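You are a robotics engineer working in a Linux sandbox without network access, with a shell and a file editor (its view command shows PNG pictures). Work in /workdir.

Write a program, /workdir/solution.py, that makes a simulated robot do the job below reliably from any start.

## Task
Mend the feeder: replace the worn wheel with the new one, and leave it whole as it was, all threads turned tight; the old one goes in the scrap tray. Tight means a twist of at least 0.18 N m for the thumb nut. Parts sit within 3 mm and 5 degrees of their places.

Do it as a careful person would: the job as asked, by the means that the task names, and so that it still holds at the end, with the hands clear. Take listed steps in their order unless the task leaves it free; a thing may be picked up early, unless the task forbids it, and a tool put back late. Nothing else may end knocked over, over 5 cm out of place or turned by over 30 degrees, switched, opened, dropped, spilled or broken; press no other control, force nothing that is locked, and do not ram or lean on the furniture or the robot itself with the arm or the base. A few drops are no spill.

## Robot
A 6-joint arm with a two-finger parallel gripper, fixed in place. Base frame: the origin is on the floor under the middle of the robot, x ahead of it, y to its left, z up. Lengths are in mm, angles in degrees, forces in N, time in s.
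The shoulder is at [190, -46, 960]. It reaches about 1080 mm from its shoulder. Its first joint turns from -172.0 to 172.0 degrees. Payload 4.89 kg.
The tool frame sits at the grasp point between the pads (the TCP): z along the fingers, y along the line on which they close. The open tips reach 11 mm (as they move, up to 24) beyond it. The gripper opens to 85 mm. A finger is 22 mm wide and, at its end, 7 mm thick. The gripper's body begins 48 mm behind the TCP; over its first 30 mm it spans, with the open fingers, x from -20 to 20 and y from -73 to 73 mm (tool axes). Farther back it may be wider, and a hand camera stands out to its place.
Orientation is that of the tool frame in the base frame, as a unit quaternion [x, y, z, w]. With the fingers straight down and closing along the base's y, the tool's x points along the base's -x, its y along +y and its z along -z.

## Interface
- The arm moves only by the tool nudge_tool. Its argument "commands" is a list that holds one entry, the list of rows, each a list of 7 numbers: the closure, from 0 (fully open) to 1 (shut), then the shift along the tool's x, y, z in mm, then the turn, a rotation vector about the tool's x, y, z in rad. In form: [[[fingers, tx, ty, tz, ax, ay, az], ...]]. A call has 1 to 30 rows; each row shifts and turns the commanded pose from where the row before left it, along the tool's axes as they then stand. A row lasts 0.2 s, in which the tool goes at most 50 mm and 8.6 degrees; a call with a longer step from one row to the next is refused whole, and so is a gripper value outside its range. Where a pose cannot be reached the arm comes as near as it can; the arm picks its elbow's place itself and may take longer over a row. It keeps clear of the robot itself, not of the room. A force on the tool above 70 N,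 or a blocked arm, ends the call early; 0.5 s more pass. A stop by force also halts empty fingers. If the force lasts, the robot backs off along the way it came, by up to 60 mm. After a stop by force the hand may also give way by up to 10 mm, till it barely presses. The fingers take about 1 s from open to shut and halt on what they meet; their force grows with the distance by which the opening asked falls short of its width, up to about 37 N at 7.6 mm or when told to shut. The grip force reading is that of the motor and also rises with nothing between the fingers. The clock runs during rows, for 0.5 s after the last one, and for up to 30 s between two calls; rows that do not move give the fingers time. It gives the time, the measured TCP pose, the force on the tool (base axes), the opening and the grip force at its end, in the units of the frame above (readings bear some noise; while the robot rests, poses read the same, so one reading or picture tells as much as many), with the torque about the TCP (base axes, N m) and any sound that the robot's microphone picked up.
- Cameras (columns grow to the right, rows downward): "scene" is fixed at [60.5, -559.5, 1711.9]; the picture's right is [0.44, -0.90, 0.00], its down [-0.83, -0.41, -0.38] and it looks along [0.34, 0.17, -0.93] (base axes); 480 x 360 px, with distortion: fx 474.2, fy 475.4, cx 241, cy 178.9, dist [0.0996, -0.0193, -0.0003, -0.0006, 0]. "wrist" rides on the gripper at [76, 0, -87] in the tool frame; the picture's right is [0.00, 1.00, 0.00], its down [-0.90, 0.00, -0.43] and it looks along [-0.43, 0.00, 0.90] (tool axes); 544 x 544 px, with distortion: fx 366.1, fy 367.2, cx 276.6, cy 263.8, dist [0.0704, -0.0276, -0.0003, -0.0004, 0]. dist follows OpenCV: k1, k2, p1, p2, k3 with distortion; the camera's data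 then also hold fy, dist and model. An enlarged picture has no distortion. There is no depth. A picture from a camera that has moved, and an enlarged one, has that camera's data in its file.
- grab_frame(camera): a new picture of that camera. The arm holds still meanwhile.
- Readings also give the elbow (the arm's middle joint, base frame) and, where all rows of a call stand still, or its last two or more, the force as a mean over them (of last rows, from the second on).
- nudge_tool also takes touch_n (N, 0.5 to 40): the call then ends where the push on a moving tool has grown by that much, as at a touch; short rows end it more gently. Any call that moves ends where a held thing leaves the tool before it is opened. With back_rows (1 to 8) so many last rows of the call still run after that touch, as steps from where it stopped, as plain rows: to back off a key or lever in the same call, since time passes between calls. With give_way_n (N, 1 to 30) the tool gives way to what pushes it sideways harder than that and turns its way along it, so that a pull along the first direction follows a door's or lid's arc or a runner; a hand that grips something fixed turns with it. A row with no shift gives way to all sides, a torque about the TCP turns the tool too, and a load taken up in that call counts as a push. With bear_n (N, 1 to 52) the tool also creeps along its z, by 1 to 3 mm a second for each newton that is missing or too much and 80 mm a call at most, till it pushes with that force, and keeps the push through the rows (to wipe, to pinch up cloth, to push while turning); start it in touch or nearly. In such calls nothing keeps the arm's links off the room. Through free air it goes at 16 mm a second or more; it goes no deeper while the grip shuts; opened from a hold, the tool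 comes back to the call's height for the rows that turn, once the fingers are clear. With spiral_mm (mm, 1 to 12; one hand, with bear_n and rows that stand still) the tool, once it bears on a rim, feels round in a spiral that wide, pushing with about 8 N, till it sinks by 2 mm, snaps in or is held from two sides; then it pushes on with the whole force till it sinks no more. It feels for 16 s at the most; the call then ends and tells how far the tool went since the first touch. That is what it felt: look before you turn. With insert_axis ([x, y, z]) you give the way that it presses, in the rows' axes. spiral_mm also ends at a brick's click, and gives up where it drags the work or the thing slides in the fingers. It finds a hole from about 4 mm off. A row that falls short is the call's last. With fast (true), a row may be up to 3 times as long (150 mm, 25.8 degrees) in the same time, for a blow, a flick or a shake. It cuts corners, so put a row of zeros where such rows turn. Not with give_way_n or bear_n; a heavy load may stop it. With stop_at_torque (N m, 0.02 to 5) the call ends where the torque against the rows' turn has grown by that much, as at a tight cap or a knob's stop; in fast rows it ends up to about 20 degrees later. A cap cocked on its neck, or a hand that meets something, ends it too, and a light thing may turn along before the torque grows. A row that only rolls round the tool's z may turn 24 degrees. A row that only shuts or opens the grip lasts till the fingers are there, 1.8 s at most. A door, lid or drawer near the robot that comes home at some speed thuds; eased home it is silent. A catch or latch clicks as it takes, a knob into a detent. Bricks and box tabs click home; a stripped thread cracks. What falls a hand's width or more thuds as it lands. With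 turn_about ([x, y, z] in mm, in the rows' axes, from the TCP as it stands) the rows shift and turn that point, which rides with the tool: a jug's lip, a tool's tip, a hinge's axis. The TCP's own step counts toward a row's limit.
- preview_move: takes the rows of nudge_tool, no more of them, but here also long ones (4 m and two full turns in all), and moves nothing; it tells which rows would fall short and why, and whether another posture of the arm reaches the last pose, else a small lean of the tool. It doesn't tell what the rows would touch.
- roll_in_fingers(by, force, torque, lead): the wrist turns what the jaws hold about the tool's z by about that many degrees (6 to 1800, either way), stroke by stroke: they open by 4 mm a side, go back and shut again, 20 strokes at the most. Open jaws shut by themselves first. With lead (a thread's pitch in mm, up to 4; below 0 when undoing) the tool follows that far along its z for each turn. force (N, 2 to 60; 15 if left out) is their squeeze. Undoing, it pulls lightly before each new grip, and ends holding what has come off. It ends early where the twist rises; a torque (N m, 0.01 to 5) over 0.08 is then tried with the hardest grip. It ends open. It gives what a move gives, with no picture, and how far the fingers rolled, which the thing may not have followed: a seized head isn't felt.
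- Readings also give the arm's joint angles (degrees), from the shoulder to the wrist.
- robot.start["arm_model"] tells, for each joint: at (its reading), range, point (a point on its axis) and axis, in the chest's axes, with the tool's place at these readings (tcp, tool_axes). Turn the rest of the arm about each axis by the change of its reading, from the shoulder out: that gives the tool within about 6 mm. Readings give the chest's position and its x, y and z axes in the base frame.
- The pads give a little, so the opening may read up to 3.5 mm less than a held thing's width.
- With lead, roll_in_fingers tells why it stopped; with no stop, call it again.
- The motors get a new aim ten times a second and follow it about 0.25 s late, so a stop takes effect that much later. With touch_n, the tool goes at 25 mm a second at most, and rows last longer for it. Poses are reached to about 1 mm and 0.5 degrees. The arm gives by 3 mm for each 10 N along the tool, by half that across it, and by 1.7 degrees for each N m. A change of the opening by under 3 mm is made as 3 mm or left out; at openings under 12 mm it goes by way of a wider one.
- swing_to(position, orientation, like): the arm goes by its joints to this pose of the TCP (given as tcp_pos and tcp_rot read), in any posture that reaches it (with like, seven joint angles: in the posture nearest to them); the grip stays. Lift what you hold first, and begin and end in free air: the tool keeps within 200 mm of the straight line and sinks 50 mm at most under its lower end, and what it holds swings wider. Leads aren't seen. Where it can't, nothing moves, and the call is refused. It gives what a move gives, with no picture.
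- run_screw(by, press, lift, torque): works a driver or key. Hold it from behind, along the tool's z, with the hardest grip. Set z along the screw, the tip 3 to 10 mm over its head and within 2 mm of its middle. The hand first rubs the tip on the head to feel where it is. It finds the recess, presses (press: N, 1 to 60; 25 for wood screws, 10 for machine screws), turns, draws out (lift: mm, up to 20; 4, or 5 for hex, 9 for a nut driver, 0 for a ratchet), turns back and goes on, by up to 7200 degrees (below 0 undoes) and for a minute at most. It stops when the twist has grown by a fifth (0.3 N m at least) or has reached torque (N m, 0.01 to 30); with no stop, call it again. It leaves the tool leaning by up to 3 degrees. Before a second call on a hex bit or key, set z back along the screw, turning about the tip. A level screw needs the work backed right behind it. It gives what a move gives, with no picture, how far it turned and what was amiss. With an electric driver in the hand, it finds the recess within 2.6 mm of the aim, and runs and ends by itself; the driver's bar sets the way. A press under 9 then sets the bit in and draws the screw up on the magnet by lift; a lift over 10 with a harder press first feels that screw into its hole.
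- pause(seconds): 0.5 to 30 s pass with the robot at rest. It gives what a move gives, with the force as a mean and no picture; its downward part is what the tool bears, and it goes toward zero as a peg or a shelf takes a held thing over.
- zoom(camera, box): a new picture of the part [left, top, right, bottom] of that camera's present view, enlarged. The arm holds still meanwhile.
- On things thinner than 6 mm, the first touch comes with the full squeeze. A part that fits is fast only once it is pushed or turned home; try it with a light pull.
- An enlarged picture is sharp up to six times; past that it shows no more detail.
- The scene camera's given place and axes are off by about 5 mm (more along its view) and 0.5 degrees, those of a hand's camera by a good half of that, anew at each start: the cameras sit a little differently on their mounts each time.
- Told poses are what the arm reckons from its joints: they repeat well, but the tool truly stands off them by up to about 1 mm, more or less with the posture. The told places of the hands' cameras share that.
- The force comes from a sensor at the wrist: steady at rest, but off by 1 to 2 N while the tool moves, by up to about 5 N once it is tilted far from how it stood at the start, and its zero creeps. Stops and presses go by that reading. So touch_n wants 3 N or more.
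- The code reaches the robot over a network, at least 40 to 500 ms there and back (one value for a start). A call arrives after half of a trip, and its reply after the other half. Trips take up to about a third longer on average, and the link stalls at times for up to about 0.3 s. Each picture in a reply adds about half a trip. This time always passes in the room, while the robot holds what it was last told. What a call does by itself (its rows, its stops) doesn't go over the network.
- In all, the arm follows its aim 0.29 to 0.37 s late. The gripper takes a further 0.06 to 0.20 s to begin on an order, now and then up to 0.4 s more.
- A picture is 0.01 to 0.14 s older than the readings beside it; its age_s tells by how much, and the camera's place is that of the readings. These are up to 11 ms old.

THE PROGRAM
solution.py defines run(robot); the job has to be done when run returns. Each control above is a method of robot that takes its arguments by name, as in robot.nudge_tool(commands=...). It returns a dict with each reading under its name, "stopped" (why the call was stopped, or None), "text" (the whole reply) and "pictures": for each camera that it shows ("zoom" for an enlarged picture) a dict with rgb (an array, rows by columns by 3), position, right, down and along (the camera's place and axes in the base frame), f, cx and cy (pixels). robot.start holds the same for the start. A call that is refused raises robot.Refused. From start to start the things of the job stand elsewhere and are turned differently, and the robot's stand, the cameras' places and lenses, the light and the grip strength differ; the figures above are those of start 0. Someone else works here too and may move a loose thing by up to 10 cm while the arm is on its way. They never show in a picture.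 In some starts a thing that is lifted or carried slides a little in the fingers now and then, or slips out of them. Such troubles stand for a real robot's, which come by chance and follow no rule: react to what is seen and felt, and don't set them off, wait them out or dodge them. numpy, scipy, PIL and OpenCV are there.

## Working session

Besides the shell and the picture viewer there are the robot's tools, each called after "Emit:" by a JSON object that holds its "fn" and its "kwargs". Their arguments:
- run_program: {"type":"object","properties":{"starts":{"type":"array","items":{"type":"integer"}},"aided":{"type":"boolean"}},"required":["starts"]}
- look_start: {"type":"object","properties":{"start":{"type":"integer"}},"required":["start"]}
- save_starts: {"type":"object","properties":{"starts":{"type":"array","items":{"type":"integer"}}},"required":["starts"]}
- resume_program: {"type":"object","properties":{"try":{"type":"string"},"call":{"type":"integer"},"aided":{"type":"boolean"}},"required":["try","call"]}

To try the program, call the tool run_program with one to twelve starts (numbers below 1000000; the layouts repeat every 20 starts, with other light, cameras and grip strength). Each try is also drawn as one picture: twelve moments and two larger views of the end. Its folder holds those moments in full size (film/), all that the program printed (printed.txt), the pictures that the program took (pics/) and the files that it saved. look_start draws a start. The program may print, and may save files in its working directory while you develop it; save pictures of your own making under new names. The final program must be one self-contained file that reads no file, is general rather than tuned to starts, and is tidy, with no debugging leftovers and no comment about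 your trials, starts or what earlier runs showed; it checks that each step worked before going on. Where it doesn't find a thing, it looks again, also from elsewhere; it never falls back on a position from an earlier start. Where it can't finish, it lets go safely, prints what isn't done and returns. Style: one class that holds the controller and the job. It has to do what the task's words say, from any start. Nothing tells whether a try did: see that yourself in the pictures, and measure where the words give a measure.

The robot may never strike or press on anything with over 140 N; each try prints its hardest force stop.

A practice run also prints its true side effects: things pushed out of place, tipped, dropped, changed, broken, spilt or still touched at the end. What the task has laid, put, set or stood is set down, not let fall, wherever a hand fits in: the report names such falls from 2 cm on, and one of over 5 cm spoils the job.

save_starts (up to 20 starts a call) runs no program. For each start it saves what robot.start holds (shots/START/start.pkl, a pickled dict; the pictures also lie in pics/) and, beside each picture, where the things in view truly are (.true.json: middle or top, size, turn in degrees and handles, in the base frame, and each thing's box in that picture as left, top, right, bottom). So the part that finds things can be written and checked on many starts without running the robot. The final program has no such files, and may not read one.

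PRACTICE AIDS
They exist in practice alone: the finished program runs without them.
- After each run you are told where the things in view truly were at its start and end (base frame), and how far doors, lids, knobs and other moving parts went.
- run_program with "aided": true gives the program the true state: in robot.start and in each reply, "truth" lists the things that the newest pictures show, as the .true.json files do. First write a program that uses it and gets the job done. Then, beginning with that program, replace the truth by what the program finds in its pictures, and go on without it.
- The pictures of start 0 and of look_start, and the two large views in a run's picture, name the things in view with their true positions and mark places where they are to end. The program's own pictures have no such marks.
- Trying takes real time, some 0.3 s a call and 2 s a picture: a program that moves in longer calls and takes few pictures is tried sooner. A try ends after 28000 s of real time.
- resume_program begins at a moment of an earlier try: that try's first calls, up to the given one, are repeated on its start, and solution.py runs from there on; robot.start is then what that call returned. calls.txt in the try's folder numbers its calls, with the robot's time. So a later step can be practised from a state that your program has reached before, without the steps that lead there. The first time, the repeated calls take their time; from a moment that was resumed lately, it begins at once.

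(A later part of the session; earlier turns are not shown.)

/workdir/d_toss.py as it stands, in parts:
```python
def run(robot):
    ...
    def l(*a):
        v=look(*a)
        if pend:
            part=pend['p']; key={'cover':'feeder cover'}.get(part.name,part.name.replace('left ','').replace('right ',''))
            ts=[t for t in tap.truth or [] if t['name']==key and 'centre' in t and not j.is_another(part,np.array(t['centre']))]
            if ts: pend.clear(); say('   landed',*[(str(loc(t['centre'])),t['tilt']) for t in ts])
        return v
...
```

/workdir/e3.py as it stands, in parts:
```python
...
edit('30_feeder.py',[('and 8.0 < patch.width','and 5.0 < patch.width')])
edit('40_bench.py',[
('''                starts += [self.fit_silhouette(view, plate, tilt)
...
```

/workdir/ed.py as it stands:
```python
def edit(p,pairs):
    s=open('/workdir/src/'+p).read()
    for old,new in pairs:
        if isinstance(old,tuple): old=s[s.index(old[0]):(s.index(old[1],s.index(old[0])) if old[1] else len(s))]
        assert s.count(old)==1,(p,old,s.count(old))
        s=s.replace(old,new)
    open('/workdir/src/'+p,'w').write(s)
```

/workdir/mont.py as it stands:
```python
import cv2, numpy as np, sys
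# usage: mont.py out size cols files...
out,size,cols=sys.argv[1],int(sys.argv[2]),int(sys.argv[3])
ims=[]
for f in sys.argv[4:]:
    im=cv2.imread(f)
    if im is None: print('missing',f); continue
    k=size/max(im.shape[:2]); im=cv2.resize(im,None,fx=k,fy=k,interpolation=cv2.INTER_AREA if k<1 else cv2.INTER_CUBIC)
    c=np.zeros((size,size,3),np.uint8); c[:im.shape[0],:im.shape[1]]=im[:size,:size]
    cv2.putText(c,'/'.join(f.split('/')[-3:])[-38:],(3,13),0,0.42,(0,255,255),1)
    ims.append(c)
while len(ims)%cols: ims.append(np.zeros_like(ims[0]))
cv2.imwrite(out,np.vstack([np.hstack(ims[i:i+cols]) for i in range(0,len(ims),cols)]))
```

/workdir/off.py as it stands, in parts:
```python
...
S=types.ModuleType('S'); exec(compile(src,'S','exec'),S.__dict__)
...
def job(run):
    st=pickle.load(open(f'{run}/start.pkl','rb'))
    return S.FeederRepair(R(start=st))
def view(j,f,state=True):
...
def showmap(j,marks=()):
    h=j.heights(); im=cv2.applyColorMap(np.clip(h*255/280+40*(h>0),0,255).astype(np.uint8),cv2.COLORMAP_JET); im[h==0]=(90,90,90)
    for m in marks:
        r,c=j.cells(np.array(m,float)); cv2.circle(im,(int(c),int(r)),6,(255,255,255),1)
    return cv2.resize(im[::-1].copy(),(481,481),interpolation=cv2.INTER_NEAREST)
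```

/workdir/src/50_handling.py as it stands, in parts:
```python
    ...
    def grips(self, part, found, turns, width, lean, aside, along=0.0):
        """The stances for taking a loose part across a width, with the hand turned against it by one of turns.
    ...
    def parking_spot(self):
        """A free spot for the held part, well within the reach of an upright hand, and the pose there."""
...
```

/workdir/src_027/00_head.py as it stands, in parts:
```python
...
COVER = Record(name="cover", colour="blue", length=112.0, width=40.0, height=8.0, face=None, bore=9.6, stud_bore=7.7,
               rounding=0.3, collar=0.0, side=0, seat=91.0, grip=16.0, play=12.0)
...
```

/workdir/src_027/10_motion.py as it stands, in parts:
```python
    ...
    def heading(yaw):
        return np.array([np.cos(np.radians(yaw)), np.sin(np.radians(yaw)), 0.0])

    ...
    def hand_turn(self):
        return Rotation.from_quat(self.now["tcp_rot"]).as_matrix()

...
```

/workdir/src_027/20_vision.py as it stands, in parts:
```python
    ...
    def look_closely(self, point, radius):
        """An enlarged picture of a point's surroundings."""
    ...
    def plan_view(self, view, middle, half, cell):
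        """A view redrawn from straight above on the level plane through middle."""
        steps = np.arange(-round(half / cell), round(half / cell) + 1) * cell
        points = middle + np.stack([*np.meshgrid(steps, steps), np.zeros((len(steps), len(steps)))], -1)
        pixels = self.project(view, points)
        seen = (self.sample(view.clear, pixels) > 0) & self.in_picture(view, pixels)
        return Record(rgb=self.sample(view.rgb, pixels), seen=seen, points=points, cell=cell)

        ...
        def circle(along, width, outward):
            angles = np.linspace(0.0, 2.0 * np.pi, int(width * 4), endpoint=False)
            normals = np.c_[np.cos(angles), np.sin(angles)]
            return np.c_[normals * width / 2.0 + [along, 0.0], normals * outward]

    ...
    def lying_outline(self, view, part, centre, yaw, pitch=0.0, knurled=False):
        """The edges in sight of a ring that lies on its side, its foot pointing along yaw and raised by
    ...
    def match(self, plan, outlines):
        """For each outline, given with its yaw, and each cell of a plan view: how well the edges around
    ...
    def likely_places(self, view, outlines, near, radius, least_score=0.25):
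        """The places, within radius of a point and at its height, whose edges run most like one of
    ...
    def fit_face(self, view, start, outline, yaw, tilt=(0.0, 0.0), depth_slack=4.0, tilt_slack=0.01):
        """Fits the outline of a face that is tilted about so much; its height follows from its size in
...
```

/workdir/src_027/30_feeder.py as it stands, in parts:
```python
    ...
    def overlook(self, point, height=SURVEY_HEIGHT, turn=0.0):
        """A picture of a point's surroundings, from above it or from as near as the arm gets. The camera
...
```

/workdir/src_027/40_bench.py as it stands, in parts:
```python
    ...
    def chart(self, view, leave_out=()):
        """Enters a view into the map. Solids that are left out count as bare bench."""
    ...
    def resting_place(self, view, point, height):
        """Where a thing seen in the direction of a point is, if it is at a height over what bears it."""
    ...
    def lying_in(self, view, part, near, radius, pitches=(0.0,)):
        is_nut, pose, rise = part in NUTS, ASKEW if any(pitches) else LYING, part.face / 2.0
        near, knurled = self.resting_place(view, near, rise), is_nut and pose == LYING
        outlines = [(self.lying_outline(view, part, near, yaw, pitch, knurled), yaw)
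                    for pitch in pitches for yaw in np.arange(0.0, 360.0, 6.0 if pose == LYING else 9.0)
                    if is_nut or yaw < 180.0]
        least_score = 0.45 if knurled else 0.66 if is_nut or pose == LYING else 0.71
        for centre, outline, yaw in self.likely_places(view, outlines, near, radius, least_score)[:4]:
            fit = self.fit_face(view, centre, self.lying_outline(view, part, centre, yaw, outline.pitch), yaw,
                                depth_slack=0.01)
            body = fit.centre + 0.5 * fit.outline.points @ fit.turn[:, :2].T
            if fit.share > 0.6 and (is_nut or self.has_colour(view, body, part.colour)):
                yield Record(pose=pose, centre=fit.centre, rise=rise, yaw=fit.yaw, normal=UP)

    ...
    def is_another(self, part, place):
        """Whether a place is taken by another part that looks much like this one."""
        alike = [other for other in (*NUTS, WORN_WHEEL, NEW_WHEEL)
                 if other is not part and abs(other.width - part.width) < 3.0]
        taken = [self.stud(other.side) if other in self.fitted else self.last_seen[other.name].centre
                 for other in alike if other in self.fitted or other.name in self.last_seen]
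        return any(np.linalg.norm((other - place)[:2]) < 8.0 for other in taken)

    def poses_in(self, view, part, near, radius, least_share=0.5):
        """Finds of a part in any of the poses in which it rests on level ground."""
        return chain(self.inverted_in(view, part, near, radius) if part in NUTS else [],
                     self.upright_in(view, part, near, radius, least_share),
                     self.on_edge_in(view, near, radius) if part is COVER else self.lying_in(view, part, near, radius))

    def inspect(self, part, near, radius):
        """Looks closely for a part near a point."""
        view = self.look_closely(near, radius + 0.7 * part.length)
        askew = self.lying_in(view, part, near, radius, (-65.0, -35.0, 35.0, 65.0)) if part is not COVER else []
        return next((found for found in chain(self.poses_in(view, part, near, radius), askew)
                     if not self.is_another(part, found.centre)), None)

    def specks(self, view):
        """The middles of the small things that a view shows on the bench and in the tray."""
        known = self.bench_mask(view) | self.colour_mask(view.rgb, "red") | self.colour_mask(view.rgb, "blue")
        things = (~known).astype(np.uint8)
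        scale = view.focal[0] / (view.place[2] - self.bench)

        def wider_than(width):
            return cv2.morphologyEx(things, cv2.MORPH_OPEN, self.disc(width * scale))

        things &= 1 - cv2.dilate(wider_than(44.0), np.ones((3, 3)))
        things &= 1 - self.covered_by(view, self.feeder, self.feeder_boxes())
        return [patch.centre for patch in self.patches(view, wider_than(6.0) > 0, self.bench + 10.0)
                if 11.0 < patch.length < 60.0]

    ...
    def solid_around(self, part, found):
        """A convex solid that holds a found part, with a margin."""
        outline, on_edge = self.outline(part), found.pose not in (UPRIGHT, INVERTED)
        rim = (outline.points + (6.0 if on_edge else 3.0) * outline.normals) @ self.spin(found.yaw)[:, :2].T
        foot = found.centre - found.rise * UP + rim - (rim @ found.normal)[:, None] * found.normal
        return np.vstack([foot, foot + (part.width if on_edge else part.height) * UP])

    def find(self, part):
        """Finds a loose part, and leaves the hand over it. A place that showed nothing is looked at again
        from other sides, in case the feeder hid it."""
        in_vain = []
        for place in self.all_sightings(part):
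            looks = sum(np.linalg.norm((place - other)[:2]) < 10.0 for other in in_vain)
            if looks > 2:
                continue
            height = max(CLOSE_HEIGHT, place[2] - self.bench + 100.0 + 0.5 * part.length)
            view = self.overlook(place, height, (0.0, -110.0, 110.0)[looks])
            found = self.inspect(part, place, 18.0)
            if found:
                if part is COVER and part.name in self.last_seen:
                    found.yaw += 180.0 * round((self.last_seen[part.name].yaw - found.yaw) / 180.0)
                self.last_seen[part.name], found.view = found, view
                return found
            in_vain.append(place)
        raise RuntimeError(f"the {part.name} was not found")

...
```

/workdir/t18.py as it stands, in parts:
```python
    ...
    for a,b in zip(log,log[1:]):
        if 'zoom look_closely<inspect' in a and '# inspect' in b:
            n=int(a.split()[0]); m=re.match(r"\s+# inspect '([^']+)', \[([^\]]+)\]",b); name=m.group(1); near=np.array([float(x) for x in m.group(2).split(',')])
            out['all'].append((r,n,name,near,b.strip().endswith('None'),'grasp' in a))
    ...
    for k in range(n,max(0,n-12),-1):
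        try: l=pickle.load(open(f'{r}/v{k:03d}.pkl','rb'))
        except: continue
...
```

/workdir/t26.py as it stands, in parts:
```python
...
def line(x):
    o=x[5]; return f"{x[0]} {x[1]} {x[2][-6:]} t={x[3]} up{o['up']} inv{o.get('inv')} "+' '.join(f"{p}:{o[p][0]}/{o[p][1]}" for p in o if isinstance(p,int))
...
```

```bash
cd /workdir && cat lg.py t23.py lz.py | head -50; grep -n "# \(inspect\|grasp\|draw_\|best_st\)" runs/028_start311/log.txt | tail -52 | cut -c1-170
```

```text
import sys,re
# lg.py RUN a b : compact log
r,a,b=sys.argv[1],int(sys.argv[2]),int(sys.argv[3]); n=0
for l in open(f'runs/{r}/log.txt'):
    if l[0].isdigit(): n=int(l.split()[0])
    if a<=n<=b:
        if l[0].isdigit():
            if re.search(r' (grab|zoom) |overlook|draw_back',l) and len(sys.argv)<5: continue
            l=re.sub(r' t[\d.]+ nudg| Mz\S+|\{\'touch_n.*?\}|the force on the tool.*|\{\'stops.*','',l)
        elif 'draw_back' in l: continue
        print(re.sub(r'\s+',' ',l)[:165])
import sys,glob,pickle
run,a,b=sys.argv[1],int(sys.argv[2]),int(sys.argv[3]); key=sys.argv[4] if len(sys.argv)>4 else 'nut'
for f in sorted(glob.glob(f'runs/{run}/v*.pkl'),key=lambda f:int(f.split('/v')[-1][:-4])):
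    n=int(f.split('/v')[-1][:-4])
    if a<=n<=b:
        l=pickle.load(open(f,'rb'))
        print(n,l['time_s'],l['tag'][:30],[(t.get('centre'),t.get('tilt'),t.get('turn')) for t in l.get('truth') or [] if key in t['name'] and 'centre' in t])
import sys,subprocess
# lz.py RUN k:call ... : last zoom before that call ('k:call:f' = last zoom from find)
fs=[]
for a in sys.argv[2:]:
    k,c,*m=a.split(':'); r=f'runs/{sys.argv[1]}_start{k}'
    L=open(r+'/log.txt').read().split('\n')
    z=[i for i,l in enumerate(L) if ' zoom ' in l and int(l.split()[0])<=int(c) and (not m or '<find' in l)][-1]
    fs.append(f'{r}/v{int(L[z].split()[0]):03d}.jpg'); print(a,L[z].split()[0],*[x.strip()[:110] for x in L[z+1:z+3] if '#' in x])
subprocess.run(['python3','mont.py','m.png','400','4',*fs])
372:   # grasp 'left thumb nut', 'upright', [ 598.02, -387.22,  766.25], -4, 0.0, 0.0
452:   # inspect 'right thumb nut', [ 412.28, -585.27,  773.63], [  3.54,  -5.16, -21.53], 'askew', -52, 0
453:   # best_stance 'right thumb nut', [ 415.82, -590.43,  771.45], -52, 0.0, 0.0
461:   # grasp 'right thumb nut', 'askew', [ 415.82, -590.43,  771.45], -52, 0.0, 0.0
476:   # inspect 'right thumb nut', [ 565.04, -469.77,  754.9 ], [-0.36, -0.04, -0.  ], 'upright', 0, 0
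477:   # best_stance 'right thumb nut', [ 564.68, -469.81,  766.25], -75, 0.0, 0.0
486:   # grasp 'right thumb nut', 'upright', [ 564.68, -469.81,  766.25], -75, 0.0, 0.0
493:   # draw_back 
501:   # inspect 'right thumb nut', [ 624.36, -438.95,  754.9 ], [ 3.04,  0.55, -2.8 ], 'askew', -18, 0
502:   # best_stance 'right thumb nut', [ 627.4 , -438.41,  771.45], -18, 0.0, 4.5
510:   # draw_back 
517:   # inspect 'right thumb nut', [ 627.82, -435.21,  754.9 ], [ 0.59, -0.24, -2.8 ], 'askew', -17, 0
518:   # best_stance 'right thumb nut', [ 628.41, -435.45,  771.45], -17, 0.0, 16.5
526:   # draw_back 
533:   # inspect 'right thumb nut', [ 619.98, -434.46,  754.9 ], [10.35,  1.83, -2.8 ], 'askew', -18, 0
534:   # best_stance 'right thumb nut', [ 630.33, -432.63,  771.45], -18, 0.0, 16.5
541:   # draw_out 'right thumb nut', 'askew', [ 630.33, -432.63,  752.1 ]
544:   # draw_back 
551:   # inspect 'right thumb nut', [ 592.87, -435.27,  754.9 ], [10.73,  1.67, -2.8 ], 'askew', -18, 0
552:   # best_stance 'right thumb nut', [ 603.6 , -433.59,  771.45], -18, 0.0, 0.0
560:   # draw_back 
567:   # inspect 'right thumb nut', [ 603.31, -430.35,  754.9 ], [ 0.59,  0.61, -2.8 ], 'askew', -17, 0
568:   # best_stance 'right thumb nut', [ 603.9 , -429.74,  771.45], -17, 0.0, 12.0
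576:   # draw_back 
583:   # inspect 'right thumb nut', [ 508.86, -495.8 ,  773.03], None
587:   # inspect 'right thumb nut', [ 600.26, -428.82,  754.9 ], [ 4.92,  2.21, -2.8 ], 'askew', -18, 0
588:   # best_stance 'right thumb nut', [ 605.18, -426.61,  771.45], -18, 0.0, 12.0
595:   # draw_out 'right thumb nut', 'askew', [ 605.18, -426.61,  752.1 ]
598:   # draw_back 
605:   # inspect 'right thumb nut', [ 508.76, -504.82,  754.9 ], None
609:   # inspect 'right thumb nut', [ 573.56, -428.5 ,  754.9 ], [ 5.41,  3.35, -2.8 ], 'askew', -27, 0
610:   # best_stance 'right thumb nut', [ 578.97, -425.15,  771.45], -27, 0.0, 0.0
618:   # grasp 'right thumb nut', 'askew', [ 578.97, -425.15,  771.45], -27, 0.0, 0.0
633:   # inspect 'right thumb nut', [ 562.4 , -463.42,  758.21], [ 1.13, -0.42, -6.11], 'on its side', -41, 0
641:   # grasp 'right thumb nut', 'on its side', [ 553.87, -455.4 ,  766.94], -41, 35.0, 0.0
656:   # inspect 'right thumb nut', [ 411.74, -615.08,  772.99], [  3.59,  -5.38, -20.89], 'askew', -53, 0
657:   # best_stance 'right thumb nut', [ 415.33, -620.46,  771.45], -53, 0.0, 0.0
665:   # grasp 'right thumb nut', 'askew', [ 415.33, -620.46,  771.45], -53, 0.0, 0.0
681:   # inspect 'right thumb nut', [ 565.45, -470.17,  754.9 ], [ 0.12,  0.11, -0.  ], 'upright', 0, 0
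682:   # best_stance 'right thumb nut', [ 565.57, -470.06,  766.25], -75, 0.0, 0.0
691:   # grasp 'right thumb nut', 'upright', [ 565.57, -470.06,  766.25], -75, 0.0, 0.0
698:   # draw_back 
705:   # inspect 'right thumb nut', [ 504.61, -507.11,  754.9 ], None
709:   # inspect 'right thumb nut', [ 605.45, -445.09,  754.9 ], [  2.35,  -0.15, -10.  ], 'upside down', 0, 0
717:   # grasp 'right thumb nut', 'upside down', [ 599.39, -447.49,  766.94], 15, 35.0, 0.0
734:   # inspect 'right thumb nut', [ 499.02, -507.17,  754.9 ], None
738:   # inspect 'right thumb nut', [ 401.84, -562.41,  754.9 ], [-0.89,  4.03, -2.8 ], 'on its side', -88, 0
746:   # grasp 'right thumb nut', 'on its side', [ 400.52, -545.56,  766.94], -88, 35.0, 0.0
761:   # inspect 'right thumb nut', [ 415.68, -620.14,  754.9 ], [0.29, 0.13, 1.55], 'upright', 0, 7
762:   # best_stance 'right thumb nut', [ 415.97, -620.01,  767.8 ], 0, 0.0, 0.0
771:   # grasp 'right thumb nut', 'upright', [ 415.97, -620.01,  767.8 ], 0, 0.0, 0.0
853:   # draw_back 
```

```bash
cd /workdir && python3 t23.py 028_start311 440 770 nut | grep "look_closely<inspect" | sed 's/look_closely<inspect<find<stan//; s/(\[505.0, -538.0, 846.0\], 0, None),\? \?//' | cut -c1-120; python3 lz.py 028 311:453 311:502 311:552 311:610 311:633 311:657 311:738 311:762 >/dev/null; python3 lg.py 028_start311 502 510;  python3 lg.py 028_start311 692 698
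```

```text
471 839.1  [([416.0, -590.0, 747.0], 0, None)]
495 882.9  [([565.0, -470.0, 747.0], 0, None)]
518 918.3  [([622.0, -439.0, 752.0], 90, None)]
533 947.2  [([623.0, -436.0, 752.0], 90, None)]
548 977.2  [([624.0, -433.0, 752.0], 90, None)]
564 1013.9  [([597.0, -434.0, 752.0], 90, None)]
579 1043.7  [([598.0, -431.0, 752.0], 90, None)]
594 1073.2  [([599.0, -428.0, 752.0], 90, None)]
599 1080.1  [([599.0, -428.0, 752.0], 90, None)]
615 1115.0  [([573.0, -428.0, 752.0], 90, None)]
620 1121.8  [([573.0, -428.0, 752.0], 90, None)]
644 1162.8  [([565.0, -465.0, 752.0], 90, None)]
668 1208.5  [([415.0, -621.0, 747.0], 0, None)]
693 1254.7  [([566.0, -470.0, 747.0], 0, None)]
715 1287.7  []
720 1294.5  []
746 1344.5  [([401.0, -561.0, 752.0], 90, None)]
751 1350.9  [([401.0, -561.0, 752.0], 90, None)]
502 open_to<squeeze<grasp<pick_up p[564.6, -469.7, 766.3] j7=21.0 F[0.7, 0.7, 0.2] o25.9/37 
 # note_hold 'right thumb nut', [ 0.12, -0. , 11.4 ], 0.0 
503 move_to_height<grasp<pick_up<refit p[564.7, -469.5, 788.6] j7=21.0 F[0.9, 0.6, -1.0] o25.9/37 
 # grasp 'right thumb nut', 'upright', [ 564.68, -469.81, 766.25], -75, 0.0, 0.0 
 # check_hold 'right thumb nut', 0.46, [ 0.19, 0.12, 11.07], 0.34 
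506 move_to_height<cross_to<travel<put_on p[564.3, -469.2, 794.1] j7=21.0 F[0.3, 0.0, -1.2] o25.9/37 
507 cross_to<travel<put_on<refit p[542.3, -528.7, 887.5] j7=-12.6 F[0.6, 1.2, -0.4] o0.0/30 stopped in row 8: the held thing left the tool; the commande 
 # inspect 'right thumb nut', [ 565.45, -470.17, 754.9 ], [ 0.12, 0.11, -0. ], 'upright', 0, 0 
 # best_stance 'right thumb nut', [ 565.57, -470.06, 766.25], -75, 0.0, 0.0 
694 open_to<grasp<pick_up<refit p[564.8, -469.9, 930.5] j7=-11.0 F[0.5, 1.2, -0.2] o36.0/0 
695 cross_to<travel<grasp<pick_up p[565.7, -470.0, 904.8] j7=20.9 F[0.3, 1.1, 0.4] o36.0/0 
696 cross_to<travel<grasp<pick_up p[565.7, -470.5, 796.3] j7=20.8 F[0.5, 1.1, 1.0] o36.0/0 
```

View /workdir/m.png

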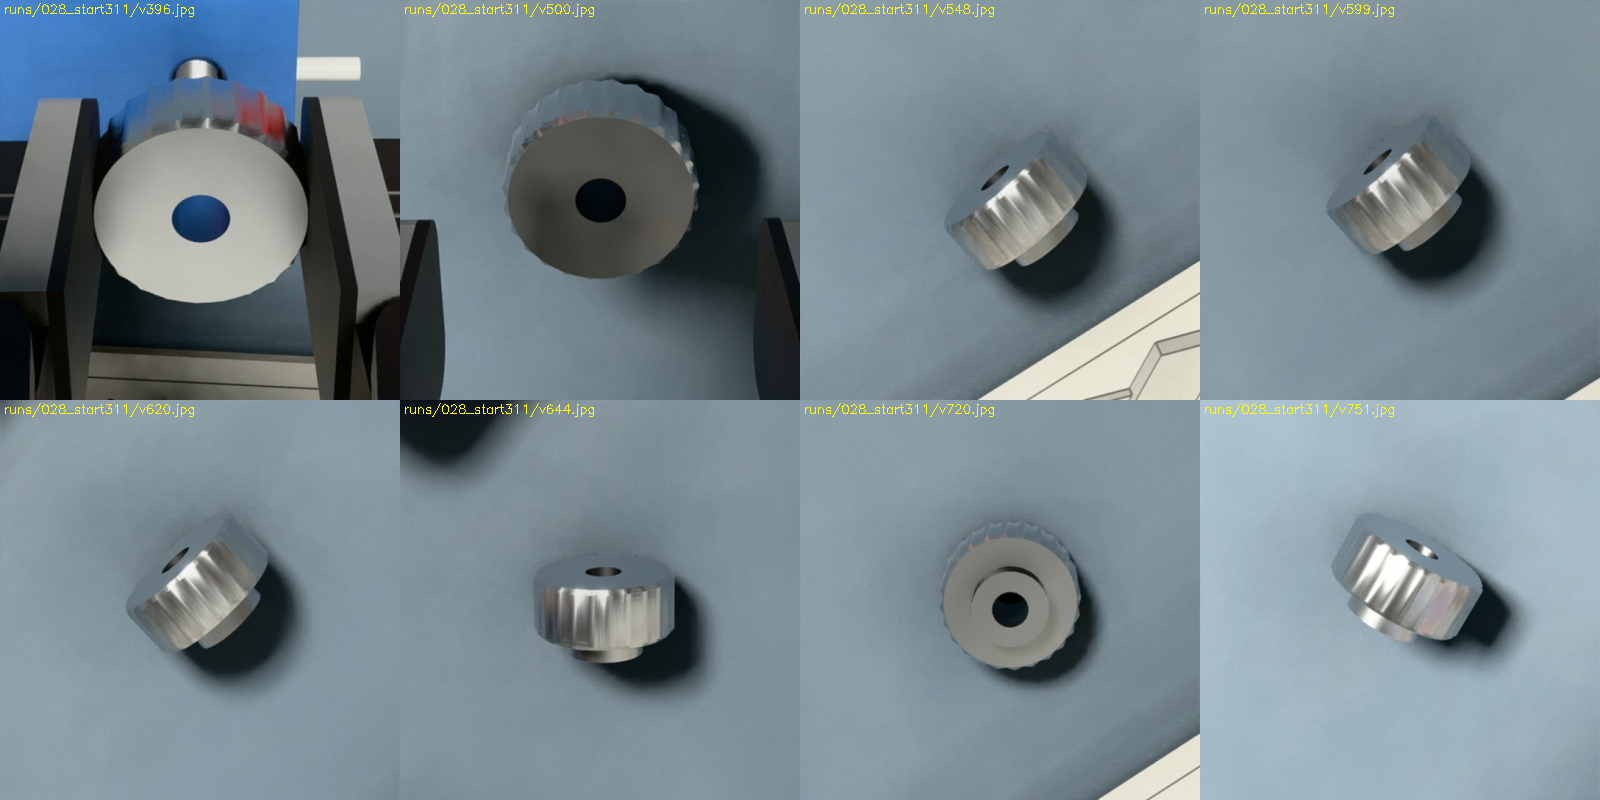

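```bash
cd /workdir && cat > t42.py <<'E'
from off import *
import re
def near_of(r,n):
    L=open(f'runs/{r}/log.txt').read().split('\n'); i=[i for i,l in enumerate(L) if l.startswith(f'{n} ')][0]
    return np.array([float(x) for x in re.search(r"\[([^\]]+)\]",L[i+1]).group(1).split(',')])
if __name__=='__main__':
  for r,n in [('028_start311',n) for n in (471,668,518,548,599,620,644,751)]+[('025_start13',361),('019_start5',367)]:
    j=job('runs/'+r); v=view(j,f'runs/{r}/v{n}.pkl'); near=j.resting_place(v,near_of(r,n),12.2); part=S.NUT; out=[]
    for kn,pitch in ((True,0),(False,0),(False,-35),(False,-65),(False,35),(False,65)):
        outl=[(j.lying_outline(v,part,near,yaw,pitch,knurled=kn),yaw) for yaw in np.arange(0,360,6.)]
        plan=j.plan_view(v,near,36,.45); sc=j.match(plan,outl); k,a,b=np.unravel_index(sc.argmax(),sc.shape); c=plan.points[a,b]
        f=j.fit_face(v,c,j.lying_outline(v,part,c,outl[k][1],pitch),outl[k][1],depth_slack=.01)
        out.append(f"{'k' if kn else ''}{pitch}: {sc.max():.2f}/{f.share:.2f} y{outl[k][1]:.0f} {c[0]:.0f},{c[1]:.0f}")
    print(n,' | '.join(out))
E
python3 t42.py
```

```text
471 k0: 0.28/0.75 y78 424,-588 | 0: 0.33/0.78 y144 415,-589 | -35: 0.62/0.76 y342 420,-591 | -65: 0.80/0.94 y306 416,-591 | 35: 0.50/0.70 y168 422,-590 | 65: 0.56/0.75 y132 417,-591
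668 k0: 0.28/0.72 y78 423,-618 | 0: 0.33/0.66 y300 424,-622 | -35: 0.61/0.78 y342 421,-620 | -65: 0.80/0.93 y306 416,-621 | 35: 0.51/0.66 y168 422,-621 | 65: 0.56/0.83 y114 416,-622
518 k0: 0.37/0.99 y0 619,-440 | 0: 0.49/0.87 y6 619,-439 | -35: 0.59/0.83 y0 629,-438 | -65: 0.71/0.87 y336 629,-438 | 35: 0.51/0.88 y168 625,-438 | 65: 0.57/0.84 y180 627,-439
548 k0: 0.37/0.97 y0 622,-434 | 0: 0.48/0.84 y6 622,-433 | -35: 0.60/0.91 y348 631,-434 | -65: 0.72/0.91 y336 631,-433 | 35: 0.50/0.87 y168 627,-432 | 65: 0.60/0.91 y180 629,-433
599 k0: 0.44/0.98 y0 597,-429 | 0: 0.48/0.93 y0 608,-428 | -35: 0.61/0.83 y0 606,-427 | -65: 0.74/0.88 y336 607,-427 | 35: 0.54/0.90 y186 610,-427 | 65: 0.60/0.89 y156 605,-429
620 k0: 0.43/0.99 y0 571,-429 | 0: 0.50/0.99 y0 571,-427 | -35: 0.59/0.86 y354 580,-427 | -65: 0.74/0.90 y336 581,-426 | 35: 0.53/0.88 y186 584,-427 | 65: 0.59/0.90 y150 580,-428
644 k0: 0.60/0.96 y318 564,-463 | 0: 0.60/0.96 y318 563,-464 | -35: 0.64/0.73 y354 574,-463 | -65: 0.77/0.82 y342 571,-464 | 35: 0.53/0.81 y144 575,-467 | 65: 0.69/0.83 y144 571,-464
751 k0: 0.59/1.00 y270 400,-559 | 0: 0.55/1.00 y270 400,-559 | -35: 0.46/0.86 y276 401,-557 | -65: 0.53/0.85 y54 401,-557 | 35: 0.42/0.74 y114 409,-564 | 65: 0.44/0.84 y18 401,-557
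361 k0: 0.35/0.63 y90 427,-543 | 0: 0.54/0.58 y90 427,-543 | -35: 0.54/0.82 y162 405,-511 | -65: 0.71/0.89 y192 409,-514 | 35: 0.47/0.76 y354 405,-512 | 65: 0.61/0.78 y150 410,-513
367 k0: 0.45/0.87 y312 478,-526 | 0: 0.56/0.78 y294 496,-532 | -35: 0.69/0.93 y312 469,-526 | -65: 0.60/0.82 y204 470,-529 | 35: 0.47/0.80 y312 465,-530 | 65: 0.57/0.87 y24 470,-529
```

```bash
cd /workdir && cat > t43.py <<'E'
from off import *
import re
from multiprocessing import Pool
from collections import Counter
cv2.setNumThreads(1)
key=lambda n:{'cover':'feeder cover'}.get(n,n.replace('left ','').replace('right ',''))
def rows_of(r):
    try: log=open(r+'/log.txt').read().split('\n')
    except: return []
    rows=[]
    for a,b in zip(log,log[1:]):
        if 'zoom look_closely<inspect' in a and '# inspect' in b and 'grasp' not in a:
            n=int(a.split()[0]); m=re.match(r"\s+# inspect '([^']+)', \[([^\]]+)\]",b); name=m.group(1); near=np.array([float(x) for x in m.group(2).split(',')]); t=None
            for k in range(n,max(0,n-12),-1):
                try: l=pickle.load(open(f'{r}/v{k:03d}.pkl','rb'))
                except: continue
                c=[t for t in l.get('truth') or [] if t['name']==key(name) and 'centre' in t and np.linalg.norm((np.array(t['centre'])-near)[:2])<20]
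                if c: t=c[0]; break
            rows.append((r,n,name,near,b.strip().endswith('None'),False,t))
    return rows
if __name__=='__main__':
    with Pool(2) as p: rows=sum(p.map(rows_of,sorted(glob.glob('runs/0*_start*'))),[])
    pickle.dump(rows,open('zooms2.pkl','wb'))
    print(Counter((key(x[2]),x[6] and round(x[6]['tilt']/30)*30) for x in rows))
E
python3 t43.py
cat > t44.py <<'E'
from off import *
from multiprocessing import Pool
cv2.setNumThreads(1)
rows=[x for x in pickle.load(open('zooms2.pkl','rb')) if 'nut' in x[2] and (x[6] is None or x[6]['tilt']>8 or x[1]%6==0)]
def one(x):
    r,n,name,near,none,g,t=x; part=S.NUT
    j=job(r); v=view(j,f'{r}/v{n:03d}.pkl'); near=j.resting_place(v,near,12.2); out=[]
    outl=[(j.lying_outline(v,part,near,yaw,0.,True),yaw) for yaw in np.arange(0,360,6.)]
    size=np.linalg.norm(outl[0][0].points,axis=1).max(); cell=max(.3,0.8*np.linalg.norm(near-v.place)/v.focal[0])
    plan=j.plan_view(v,near,18+size+2,cell); sc=j.match(plan,outl).max(0)
    for c,o,yaw in j.likely_places(v,outl,near,18.,0.25)[:4]:
        s=sc[np.unravel_index(np.argmin(np.linalg.norm(plan.points-c,axis=2)),sc.shape)]
        f=j.fit_face(v,c,j.lying_outline(v,part,c,yaw),yaw,depth_slack=.01)
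        err=t and np.linalg.norm((f.centre+2.5*j.heading(f.yaw)-t['centre'])[:2])
        out.append((s,f.share,f.least_share,err))
    return r,n,t and t['tilt'],out
if __name__=='__main__':
    print(len(rows))
    with Pool(2) as p: res=p.map(one,rows,4)
    pickle.dump(res,open('t44.pkl','wb'))
    im=np.full((700,900,3),255,np.uint8)
    for r,n,tilt,out in res:
        for s,sh,ls,err in out:
            col=(160,160,160) if tilt is None else (0,170,0) if 80<tilt<100 and err<3.5 else (255,0,0) if 80<tilt<100 else (0,0,255)
            cv2.circle(im,(int((s-.2)*1500),int((1.02-sh)*900)),3,col,-1)
    for s in (.3,.35,.4,.45,.5): cv2.line(im,(int((s-.2)*1500),0),(int((s-.2)*1500),700),(0,0,0),1)
    for sh in (.6,.7,.8,.9): cv2.line(im,(0,int((1.02-sh)*900)),(900,int((1.02-sh)*900)),(0,0,0),1)
    cv2.imwrite('m.png',im)
E
timeout 500 python3 t44.py
```

```text
Counter({('thumb nut', None): 812, ('thumb nut', 0): 220, ('spacer bush', None): 219, ('new wheel', 0): 157, ('feeder cover', 0): 142, ('thumb nut', 90): 123, ('new wheel', None): 95, ('spacer bush', 0): 61, ('feeder cover', None): 52, ('worn wheel', 0): 51, ('feeder cover', 180): 49, ('spacer bush', 90): 46, ('thumb nut', 180): 44, ('new wheel', 90): 24, ('thumb nut', 150): 18, ('feeder cover', 60): 18, ('feeder cover', 150): 12, ('feeder cover', 90): 12, ('feeder cover', 120): 12, ('new wheel', 180): 7, ('worn wheel', None): 7, ('feeder cover', 30): 7, ('thumb nut', 60): 3, ('spacer bush', 180): 2, ('worn wheel', 90): 1})
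1026
```

View /workdir/m.png

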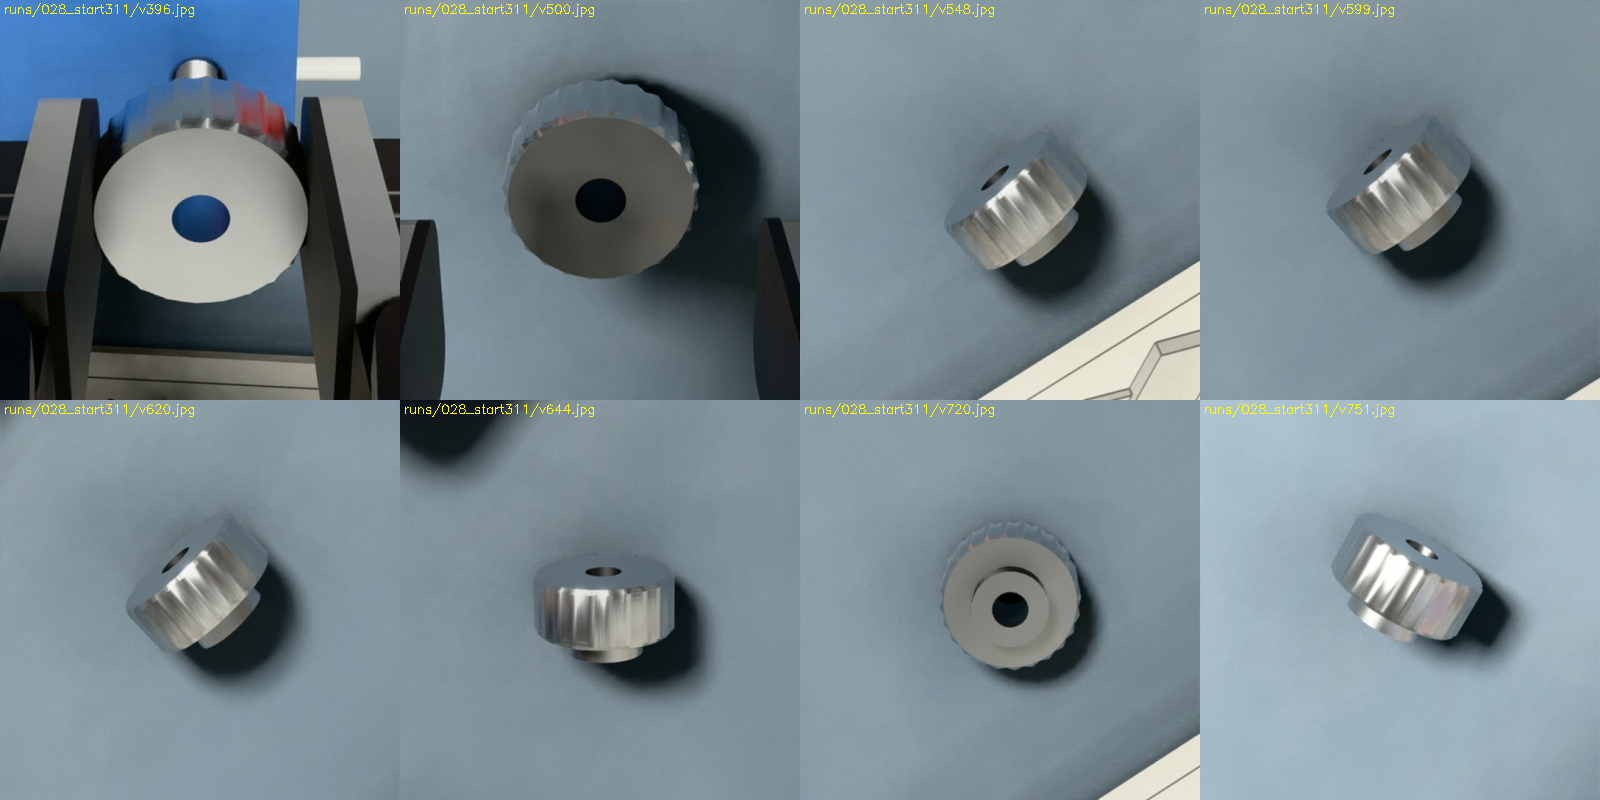

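```bash
cd /workdir && sed -i "s/(x\[6\] is None or x\[6\]\['tilt'\]>8 or x\[1\]%6==0)/(x[1]%5==0 or (x[6] and x[6]['tilt']>8))/" t44.py && rm m.png && export OMP_NUM_THREADS=1 OPENBLAS_NUM_THREADS=1 && time timeout 570 python3 t44.py
```

```text
397
real	3m5.708s
user	6m5.597s
sys	0m1.136s
```

View /workdir/m.png

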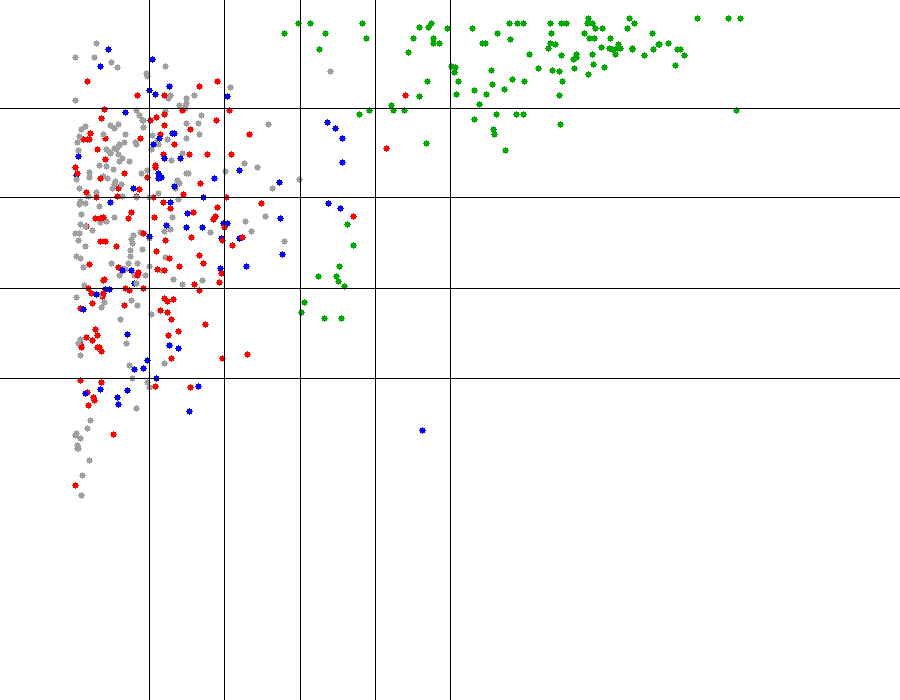

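```bash
cd /workdir && python3 - <<'E'
from ed import edit
edit('40_bench.py',[("least_score = 0.45 if knurled","least_score = 0.39 if knurled"),
(("    def inspect(self, part, near, radius):","    def specks("),'''    def inspect(self, part, near, radius, maybe_askew):
        """Looks closely for a part near a point. Many round things look like a ring that rests askew, so
        that pose is tried last, and only on request."""
        view = self.look_closely(near, radius + 0.7 * part.length)
        resting = self.resting_place(view, near, part.height)
        starts = [near] if part is COVER or abs(resting[2] - near[2]) < 4.0 else [resting, near]
        finds = [self.poses_in(view, part, start, radius) for start in starts]
        if maybe_askew and part is not COVER:
            finds.append(self.lying_in(view, part, near, radius, (-65.0, -35.0, 35.0, 65.0)))
        return next((found for found in chain(*finds) if not self.is_another(part, found.centre)), None)

'''),
("""        from other sides, in case the feeder hid it.\"\"\"""","""        from other sides, and so is a part that the fingers have missed.\"\"\""""),
("""            view = self.overlook(place, height, (0.0, -110.0, 110.0)[looks])
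            found = self.inspect(part, place, 18.0)
""","""            view = self.overlook(place, height, (0.0, -110.0, 110.0)[(looks + self.missed_grips) % 3])
            found = self.inspect(part, place, 18.0, maybe_askew=looks > 0)
""")])
E
python3 - <<'E'
import re
n=0
for l in open('/workdir/runs/028_start308/log.txt'):
    if l[0].isdigit():
        n=int(l.split()[0])
        if 'left the tool' in l or ('set_down' in l and 'touch' in l and 'step' not in l and 'stopped in' in l): print(re.sub(r'\s+',' ',l)[:110])
    elif n>370 and re.search('# (inspect|grasp|draw_out|draw_back)',l): print(n,re.sub(r'\s+',' ',l).replace("'left thumb nut', ",'')[:110])
E
python3 t23.py 028_start308 370 700 nut | grep "look_closely<inspect" | sed 's/look_closely<inspect<[a-z_<]*//' | cut -c1-100
```

```text
103 t224.8 nudg move_to_height<set_down<park<put_aside p[493.8, -690.5, 766.5] j7=95.4 F[0.2, 0.5, 1.0] Mz0.0 
157 t351.3 nudg move_to_height<set_down<park<put_aside p[364.9, -550.4, 766.8] j7=-132.3 F[-0.1, 0.0, -0.2] Mz
177 t394.7 nudg move_to_height<set_down<park<put_aside p[404.8, -450.2, 763.8] j7=23.8 F[0.3, -0.3, 0.7] Mz-0.
197 t435.2 nudg move_to_height<set_down<park<put_aside p[313.6, -669.5, 766.5] j7=-85.5 F[0.3, -0.3, 1.0] Mz0.
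221 t485.8 nudg move_to_height<set_down<scrap p[484.1, -585.0, 773.8] j7=-85.6 F[-0.4, 0.0, 0.3] Mz0.01 o24.0/
277 t597.0 nudg move_to_height<set_down<park<put_on p[398.9, -821.0, 768.6] j7=-88.7 F[-1.0, -1.2, 0.8] Mz0.04
383  # inspect [ 494.28, -690.2 , 754.7 ], [ 0.57, -0.22, 0. ], 'upright', 0, 0 
392  # grasp 'upright', [ 494.85, -690.42, 766.05], -165, 0.0, 0.0 
395 t836.5 nudg cross_to<travel<put_on<refit p[477.6, -681.1, 826.3] j7=66.7 F[0.2, -0.8, -0.5] Mz-0.02 o0.0/3
397  # draw_back 
405  # inspect [ 510.71, -718.07, 754.7 ], [ 1.59, -1.68, -10. ], 'upside down', 0, 0 
411  # grasp 'upside down', [ 512.3 , -719.76, 764.65], 30, 0.0, 0.0 
415 t886.8 nudg move_to_height<set_down<park<stand_up p[493.5, -690.2, 765.5] j7=80.2 F[0.5, -0.6, 0.5] Mz0.0 
429  # inspect [ 432.98, -607.89, 754.7 ], None 
434  # inspect [ 494.15, -688. , 754.7 ], [ 0.97, -1.98, -10. ], 'upside down', 0, 0 
440  # grasp 'upside down', [ 495.12, -689.98, 764.65], -150, 0.0, 0.0 
444 t949.1 nudg move_to_height<set_down<park<stand_up p[495.2, -689.9, 764.7] j7=140.4 F[0.4, -0.9, 0.4] Mz-0.
458  # inspect [ 494.74, -688.84, 754.7 ], [ 0.72, -0.91, -10. ], 'upside down', 0, 0 
465  # grasp 'upside down', [ 495.46, -689.75, 764.65], -150, 0.0, 0.0 
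469 t1005.6 nudg move_to_height<set_down<park<stand_up p[495.0, -689.4, 764.9] j7=140.5 F[0.4, -0.3, 0.6] Mz0.
483  # inspect [ 427.08, -612.01, 777.45], None 
488  # inspect [ 493.86, -688.12, 754.7 ], [ 1.4 , -1.38, -10. ], 'upside down', 0, 0 
494  # grasp 'upside down', [ 495.27, -689.5 , 764.65], -150, 0.0, 0.0 
498 t1068.6 nudg move_to_height<set_down<park<stand_up p[494.6, -690.2, 765.0] j7=140.4 F[0.1, -0.3, 0.4] Mz0.
512  # inspect [ 433.14, -608.37, 754.7 ], None 
517  # inspect [ 494.02, -688.87, 754.7 ], [ 0.85, -1.02, -10. ], 'upside down', 0, 0 
523  # grasp 'upside down', [ 494.87, -689.89, 764.65], -165, 0.0, 0.0 
527 t1132.3 nudg move_to_height<set_down<park<stand_up p[494.8, -690.5, 764.1] j7=140.5 F[0.0, -0.5, 0.0] Mz0.
541  # inspect [ 493.14, -688.74, 754.7 ], [ 1.07, -1.22, -10. ], 'upside down', 0, 0 
547  # grasp 'upside down', [ 494.21, -689.95, 764.65], -165, 0.0, 0.0 
551 t1185.4 nudg move_to_height<set_down<park<stand_up p[494.4, -690.3, 765.0] j7=140.5 F[0.0, -0.4, 0.4] Mz0.
559  # draw_back 
567  # inspect [ 432.98, -608.54, 754.7 ], None 
572  # inspect [ 493.83, -688.81, 754.7 ], [ 0.76, -0.83, -10. ], 'upside down', 0, 0 
580  # draw_back 
588  # inspect [ 468.81, -781.95, 754.7 ], [ 3.63, -4.51, -10. ], 'upside down', 0, 0 
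594  # grasp 'upside down', [ 472.44, -786.47, 764.65], 0, 0.0, 0.0 
595 t1281.7 nudg cross_to<travel<park<stand_up p[472.9, -786.0, 786.5] j7=-69.3 F[0.0, -0.2, -0.1] Mz0.0 o0.0/
597  # draw_back 
605  # inspect [ 472.5 , -797.88, 754.7 ], [-0.12, 0.02, 0. ], 'upright', 0, 0 
613  # grasp 'upright', [ 466.58, -796.33, 766.05], -15, 0.0, 0.0 
619 t1336.3 nudg move_to_height<set_down<park<put_on p[499.7, -687.9, 765.9] j7=95.2 F[0.5, -0.2, 0.9] Mz0.02 
627  # draw_back 
635  # inspect [ 495.04, -689.31, 754.7 ], [0.13, 0.11, 0. ], 'upright', 0, 0 
643  # grasp 'upright', [ 495.17, -689.2 , 766.05], -150, 0.0, 0.0 
733  # inspect 'right thumb nut', [ 427.71, -625.17, 758.7 ], None 
738  # inspect 'right thumb nut', [ 364.94, -550.01, 754.7 ], [0.32, 0.18, 1.28], 'upright', 0, 6 
746  # grasp 'right thumb nut', 'upright', [ 365.25, -549.83, 767.33], -15, 0.0, 0.0 
844  # draw_back 
383 808.9  [([495.0, -690.0, 747.0], 0, None), ([365.0, -550.0, 747.0], 0, None)]
405 854.0  []
429 910.7  []
434 919.3  []
458 974.8  [([495.0, -689.0, 747.0], 180, None), ([365.0, -550.0, 747.0], 0, None)]
483 1030.8  []
488 1039.2  []
512 1094.2  [([495.0, -690.0, 747.0], 180, None), ([365.0, -550.0, 747.0], 0, None)]
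517 1103.1  [([495.0, -690.0, 747.0], 180, None), ([365.0, -550.0, 747.0], 0, None)]
541 1156.2  [([494.0, -690.0, 747.0], 180, None), ([365.0, -550.0, 747.0], 0, None)]
567 1213.6  []
572 1222.3  []
588 1261.4  [([472.0, -786.0, 747.0], 180, None), ([365.0, -550.0, 747.0], 0, None)]
605 1299.1  [([472.0, -798.0, 747.0], 0, None), ([365.0, -550.0, 747.0], 0, None)]
635 1363.0  [([495.0, -689.0, 747.0], 0, None), ([365.0, -550.0, 747.0], 0, None)]
```

```bash
cd /workdir && ls runs/028_start308/ | grep "v4[3-7].*pkl" | tr '\n' ' '; cat > t45.py <<'E'
from off import *
r='runs/028_start308'; j=job(r); part=S.NUT
v=view(j,f'{r}/v458.pkl'); j.look_closely=lambda *a: v
f=j.inspect(part,np.array([494.74,-688.84,754.7]),18.,False); print(f)
g=j.map.ground.copy(); w=view(j,f'{r}/v456.pkl'); j.map.ground=g; print(w.tag)
a=showmap(j,[f.centre]); j.chart(w,[j.solid_around(part,f)]); b=showmap(j,[f.centre])
st=j.grips(part,f,np.arange(0,360,15.),part.width,S.TURNING_LEAN,5.5); print([(round(s.yaw),round(s.crowding,1)) for s in st])
v=view(j,f'{r}/v467.pkl') if glob.glob(f'{r}/v467.pkl') else view(j,f'{r}/v468.pkl'); c=showmap(j,[f.centre])
st=j.grips(part,f,np.arange(0,360,15.),part.width,S.TURNING_LEAN,5.5); print([(round(s.yaw),round(s.crowding,1)) for s in st])
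j.aim=j.hand_turn(); print(j.hold); print(j.parking_spot())
cv2.imwrite('m.png',np.hstack([b,c,cv2.resize(w.rgb[...,::-1].astype(np.uint8),(481,481))]))
E
python3 t45.py
```

```text
v432.pkl v434.pkl v443.pkl v450.pkl v453.pkl v456.pkl v458.pkl v468.pkl v475.pkl v478.pkl namespace(pose='upside down', centre=array([ 495.46, -689.75,  744.7 ]), rise=5.0, yaw=0.0, normal=array([0., 0., 1.]))
look<overlook<find<stand_up
[(0, np.float64(159.0)), (15, np.float64(159.0)), (30, np.float64(159.0)), (45, np.float64(159.0)), (-165, np.float64(159.0)), (-150, np.float64(159.0)), (-135, np.float64(159.0)), (-120, np.float64(9.0)), (-105, np.float64(13.6)), (-90, np.float64(147.7)), (-75, np.float64(159.0)), (-60, np.float64(159.0)), (-45, np.float64(159.0)), (-30, np.float64(159.0)), (-15, np.float64(159.0))]
[(0, np.float64(159.0)), (15, np.float64(159.0)), (30, np.float64(159.0)), (45, np.float64(159.0)), (-165, np.float64(159.0)), (-150, np.float64(159.0)), (-135, np.float64(159.0)), (-120, np.float64(9.0)), (-105, np.float64(13.6)), (-90, np.float64(147.7)), (-75, np.float64(159.0)), (-60, np.float64(159.0)), (-45, np.float64(159.0)), (-30, np.float64(159.0)), (-15, np.float64(159.0))]
namespace(offset=array([-0.25,  0.  , 20.3 ]), width=25.6, lean=np.float64(0.0), pose='upside down', rise=5.0, flip=180.0, settled=False)
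(array([ 494.77, -689.72,  739.7 ]), namespace(point=array([ 494.77, -689.72,  744.7 ]), place=array([ 494.99, -689.84,  765.  ]), yaw=np.float64(-207.77431726902358), lean=np.float64(0.0), crowding=np.float64(0.0)))
```

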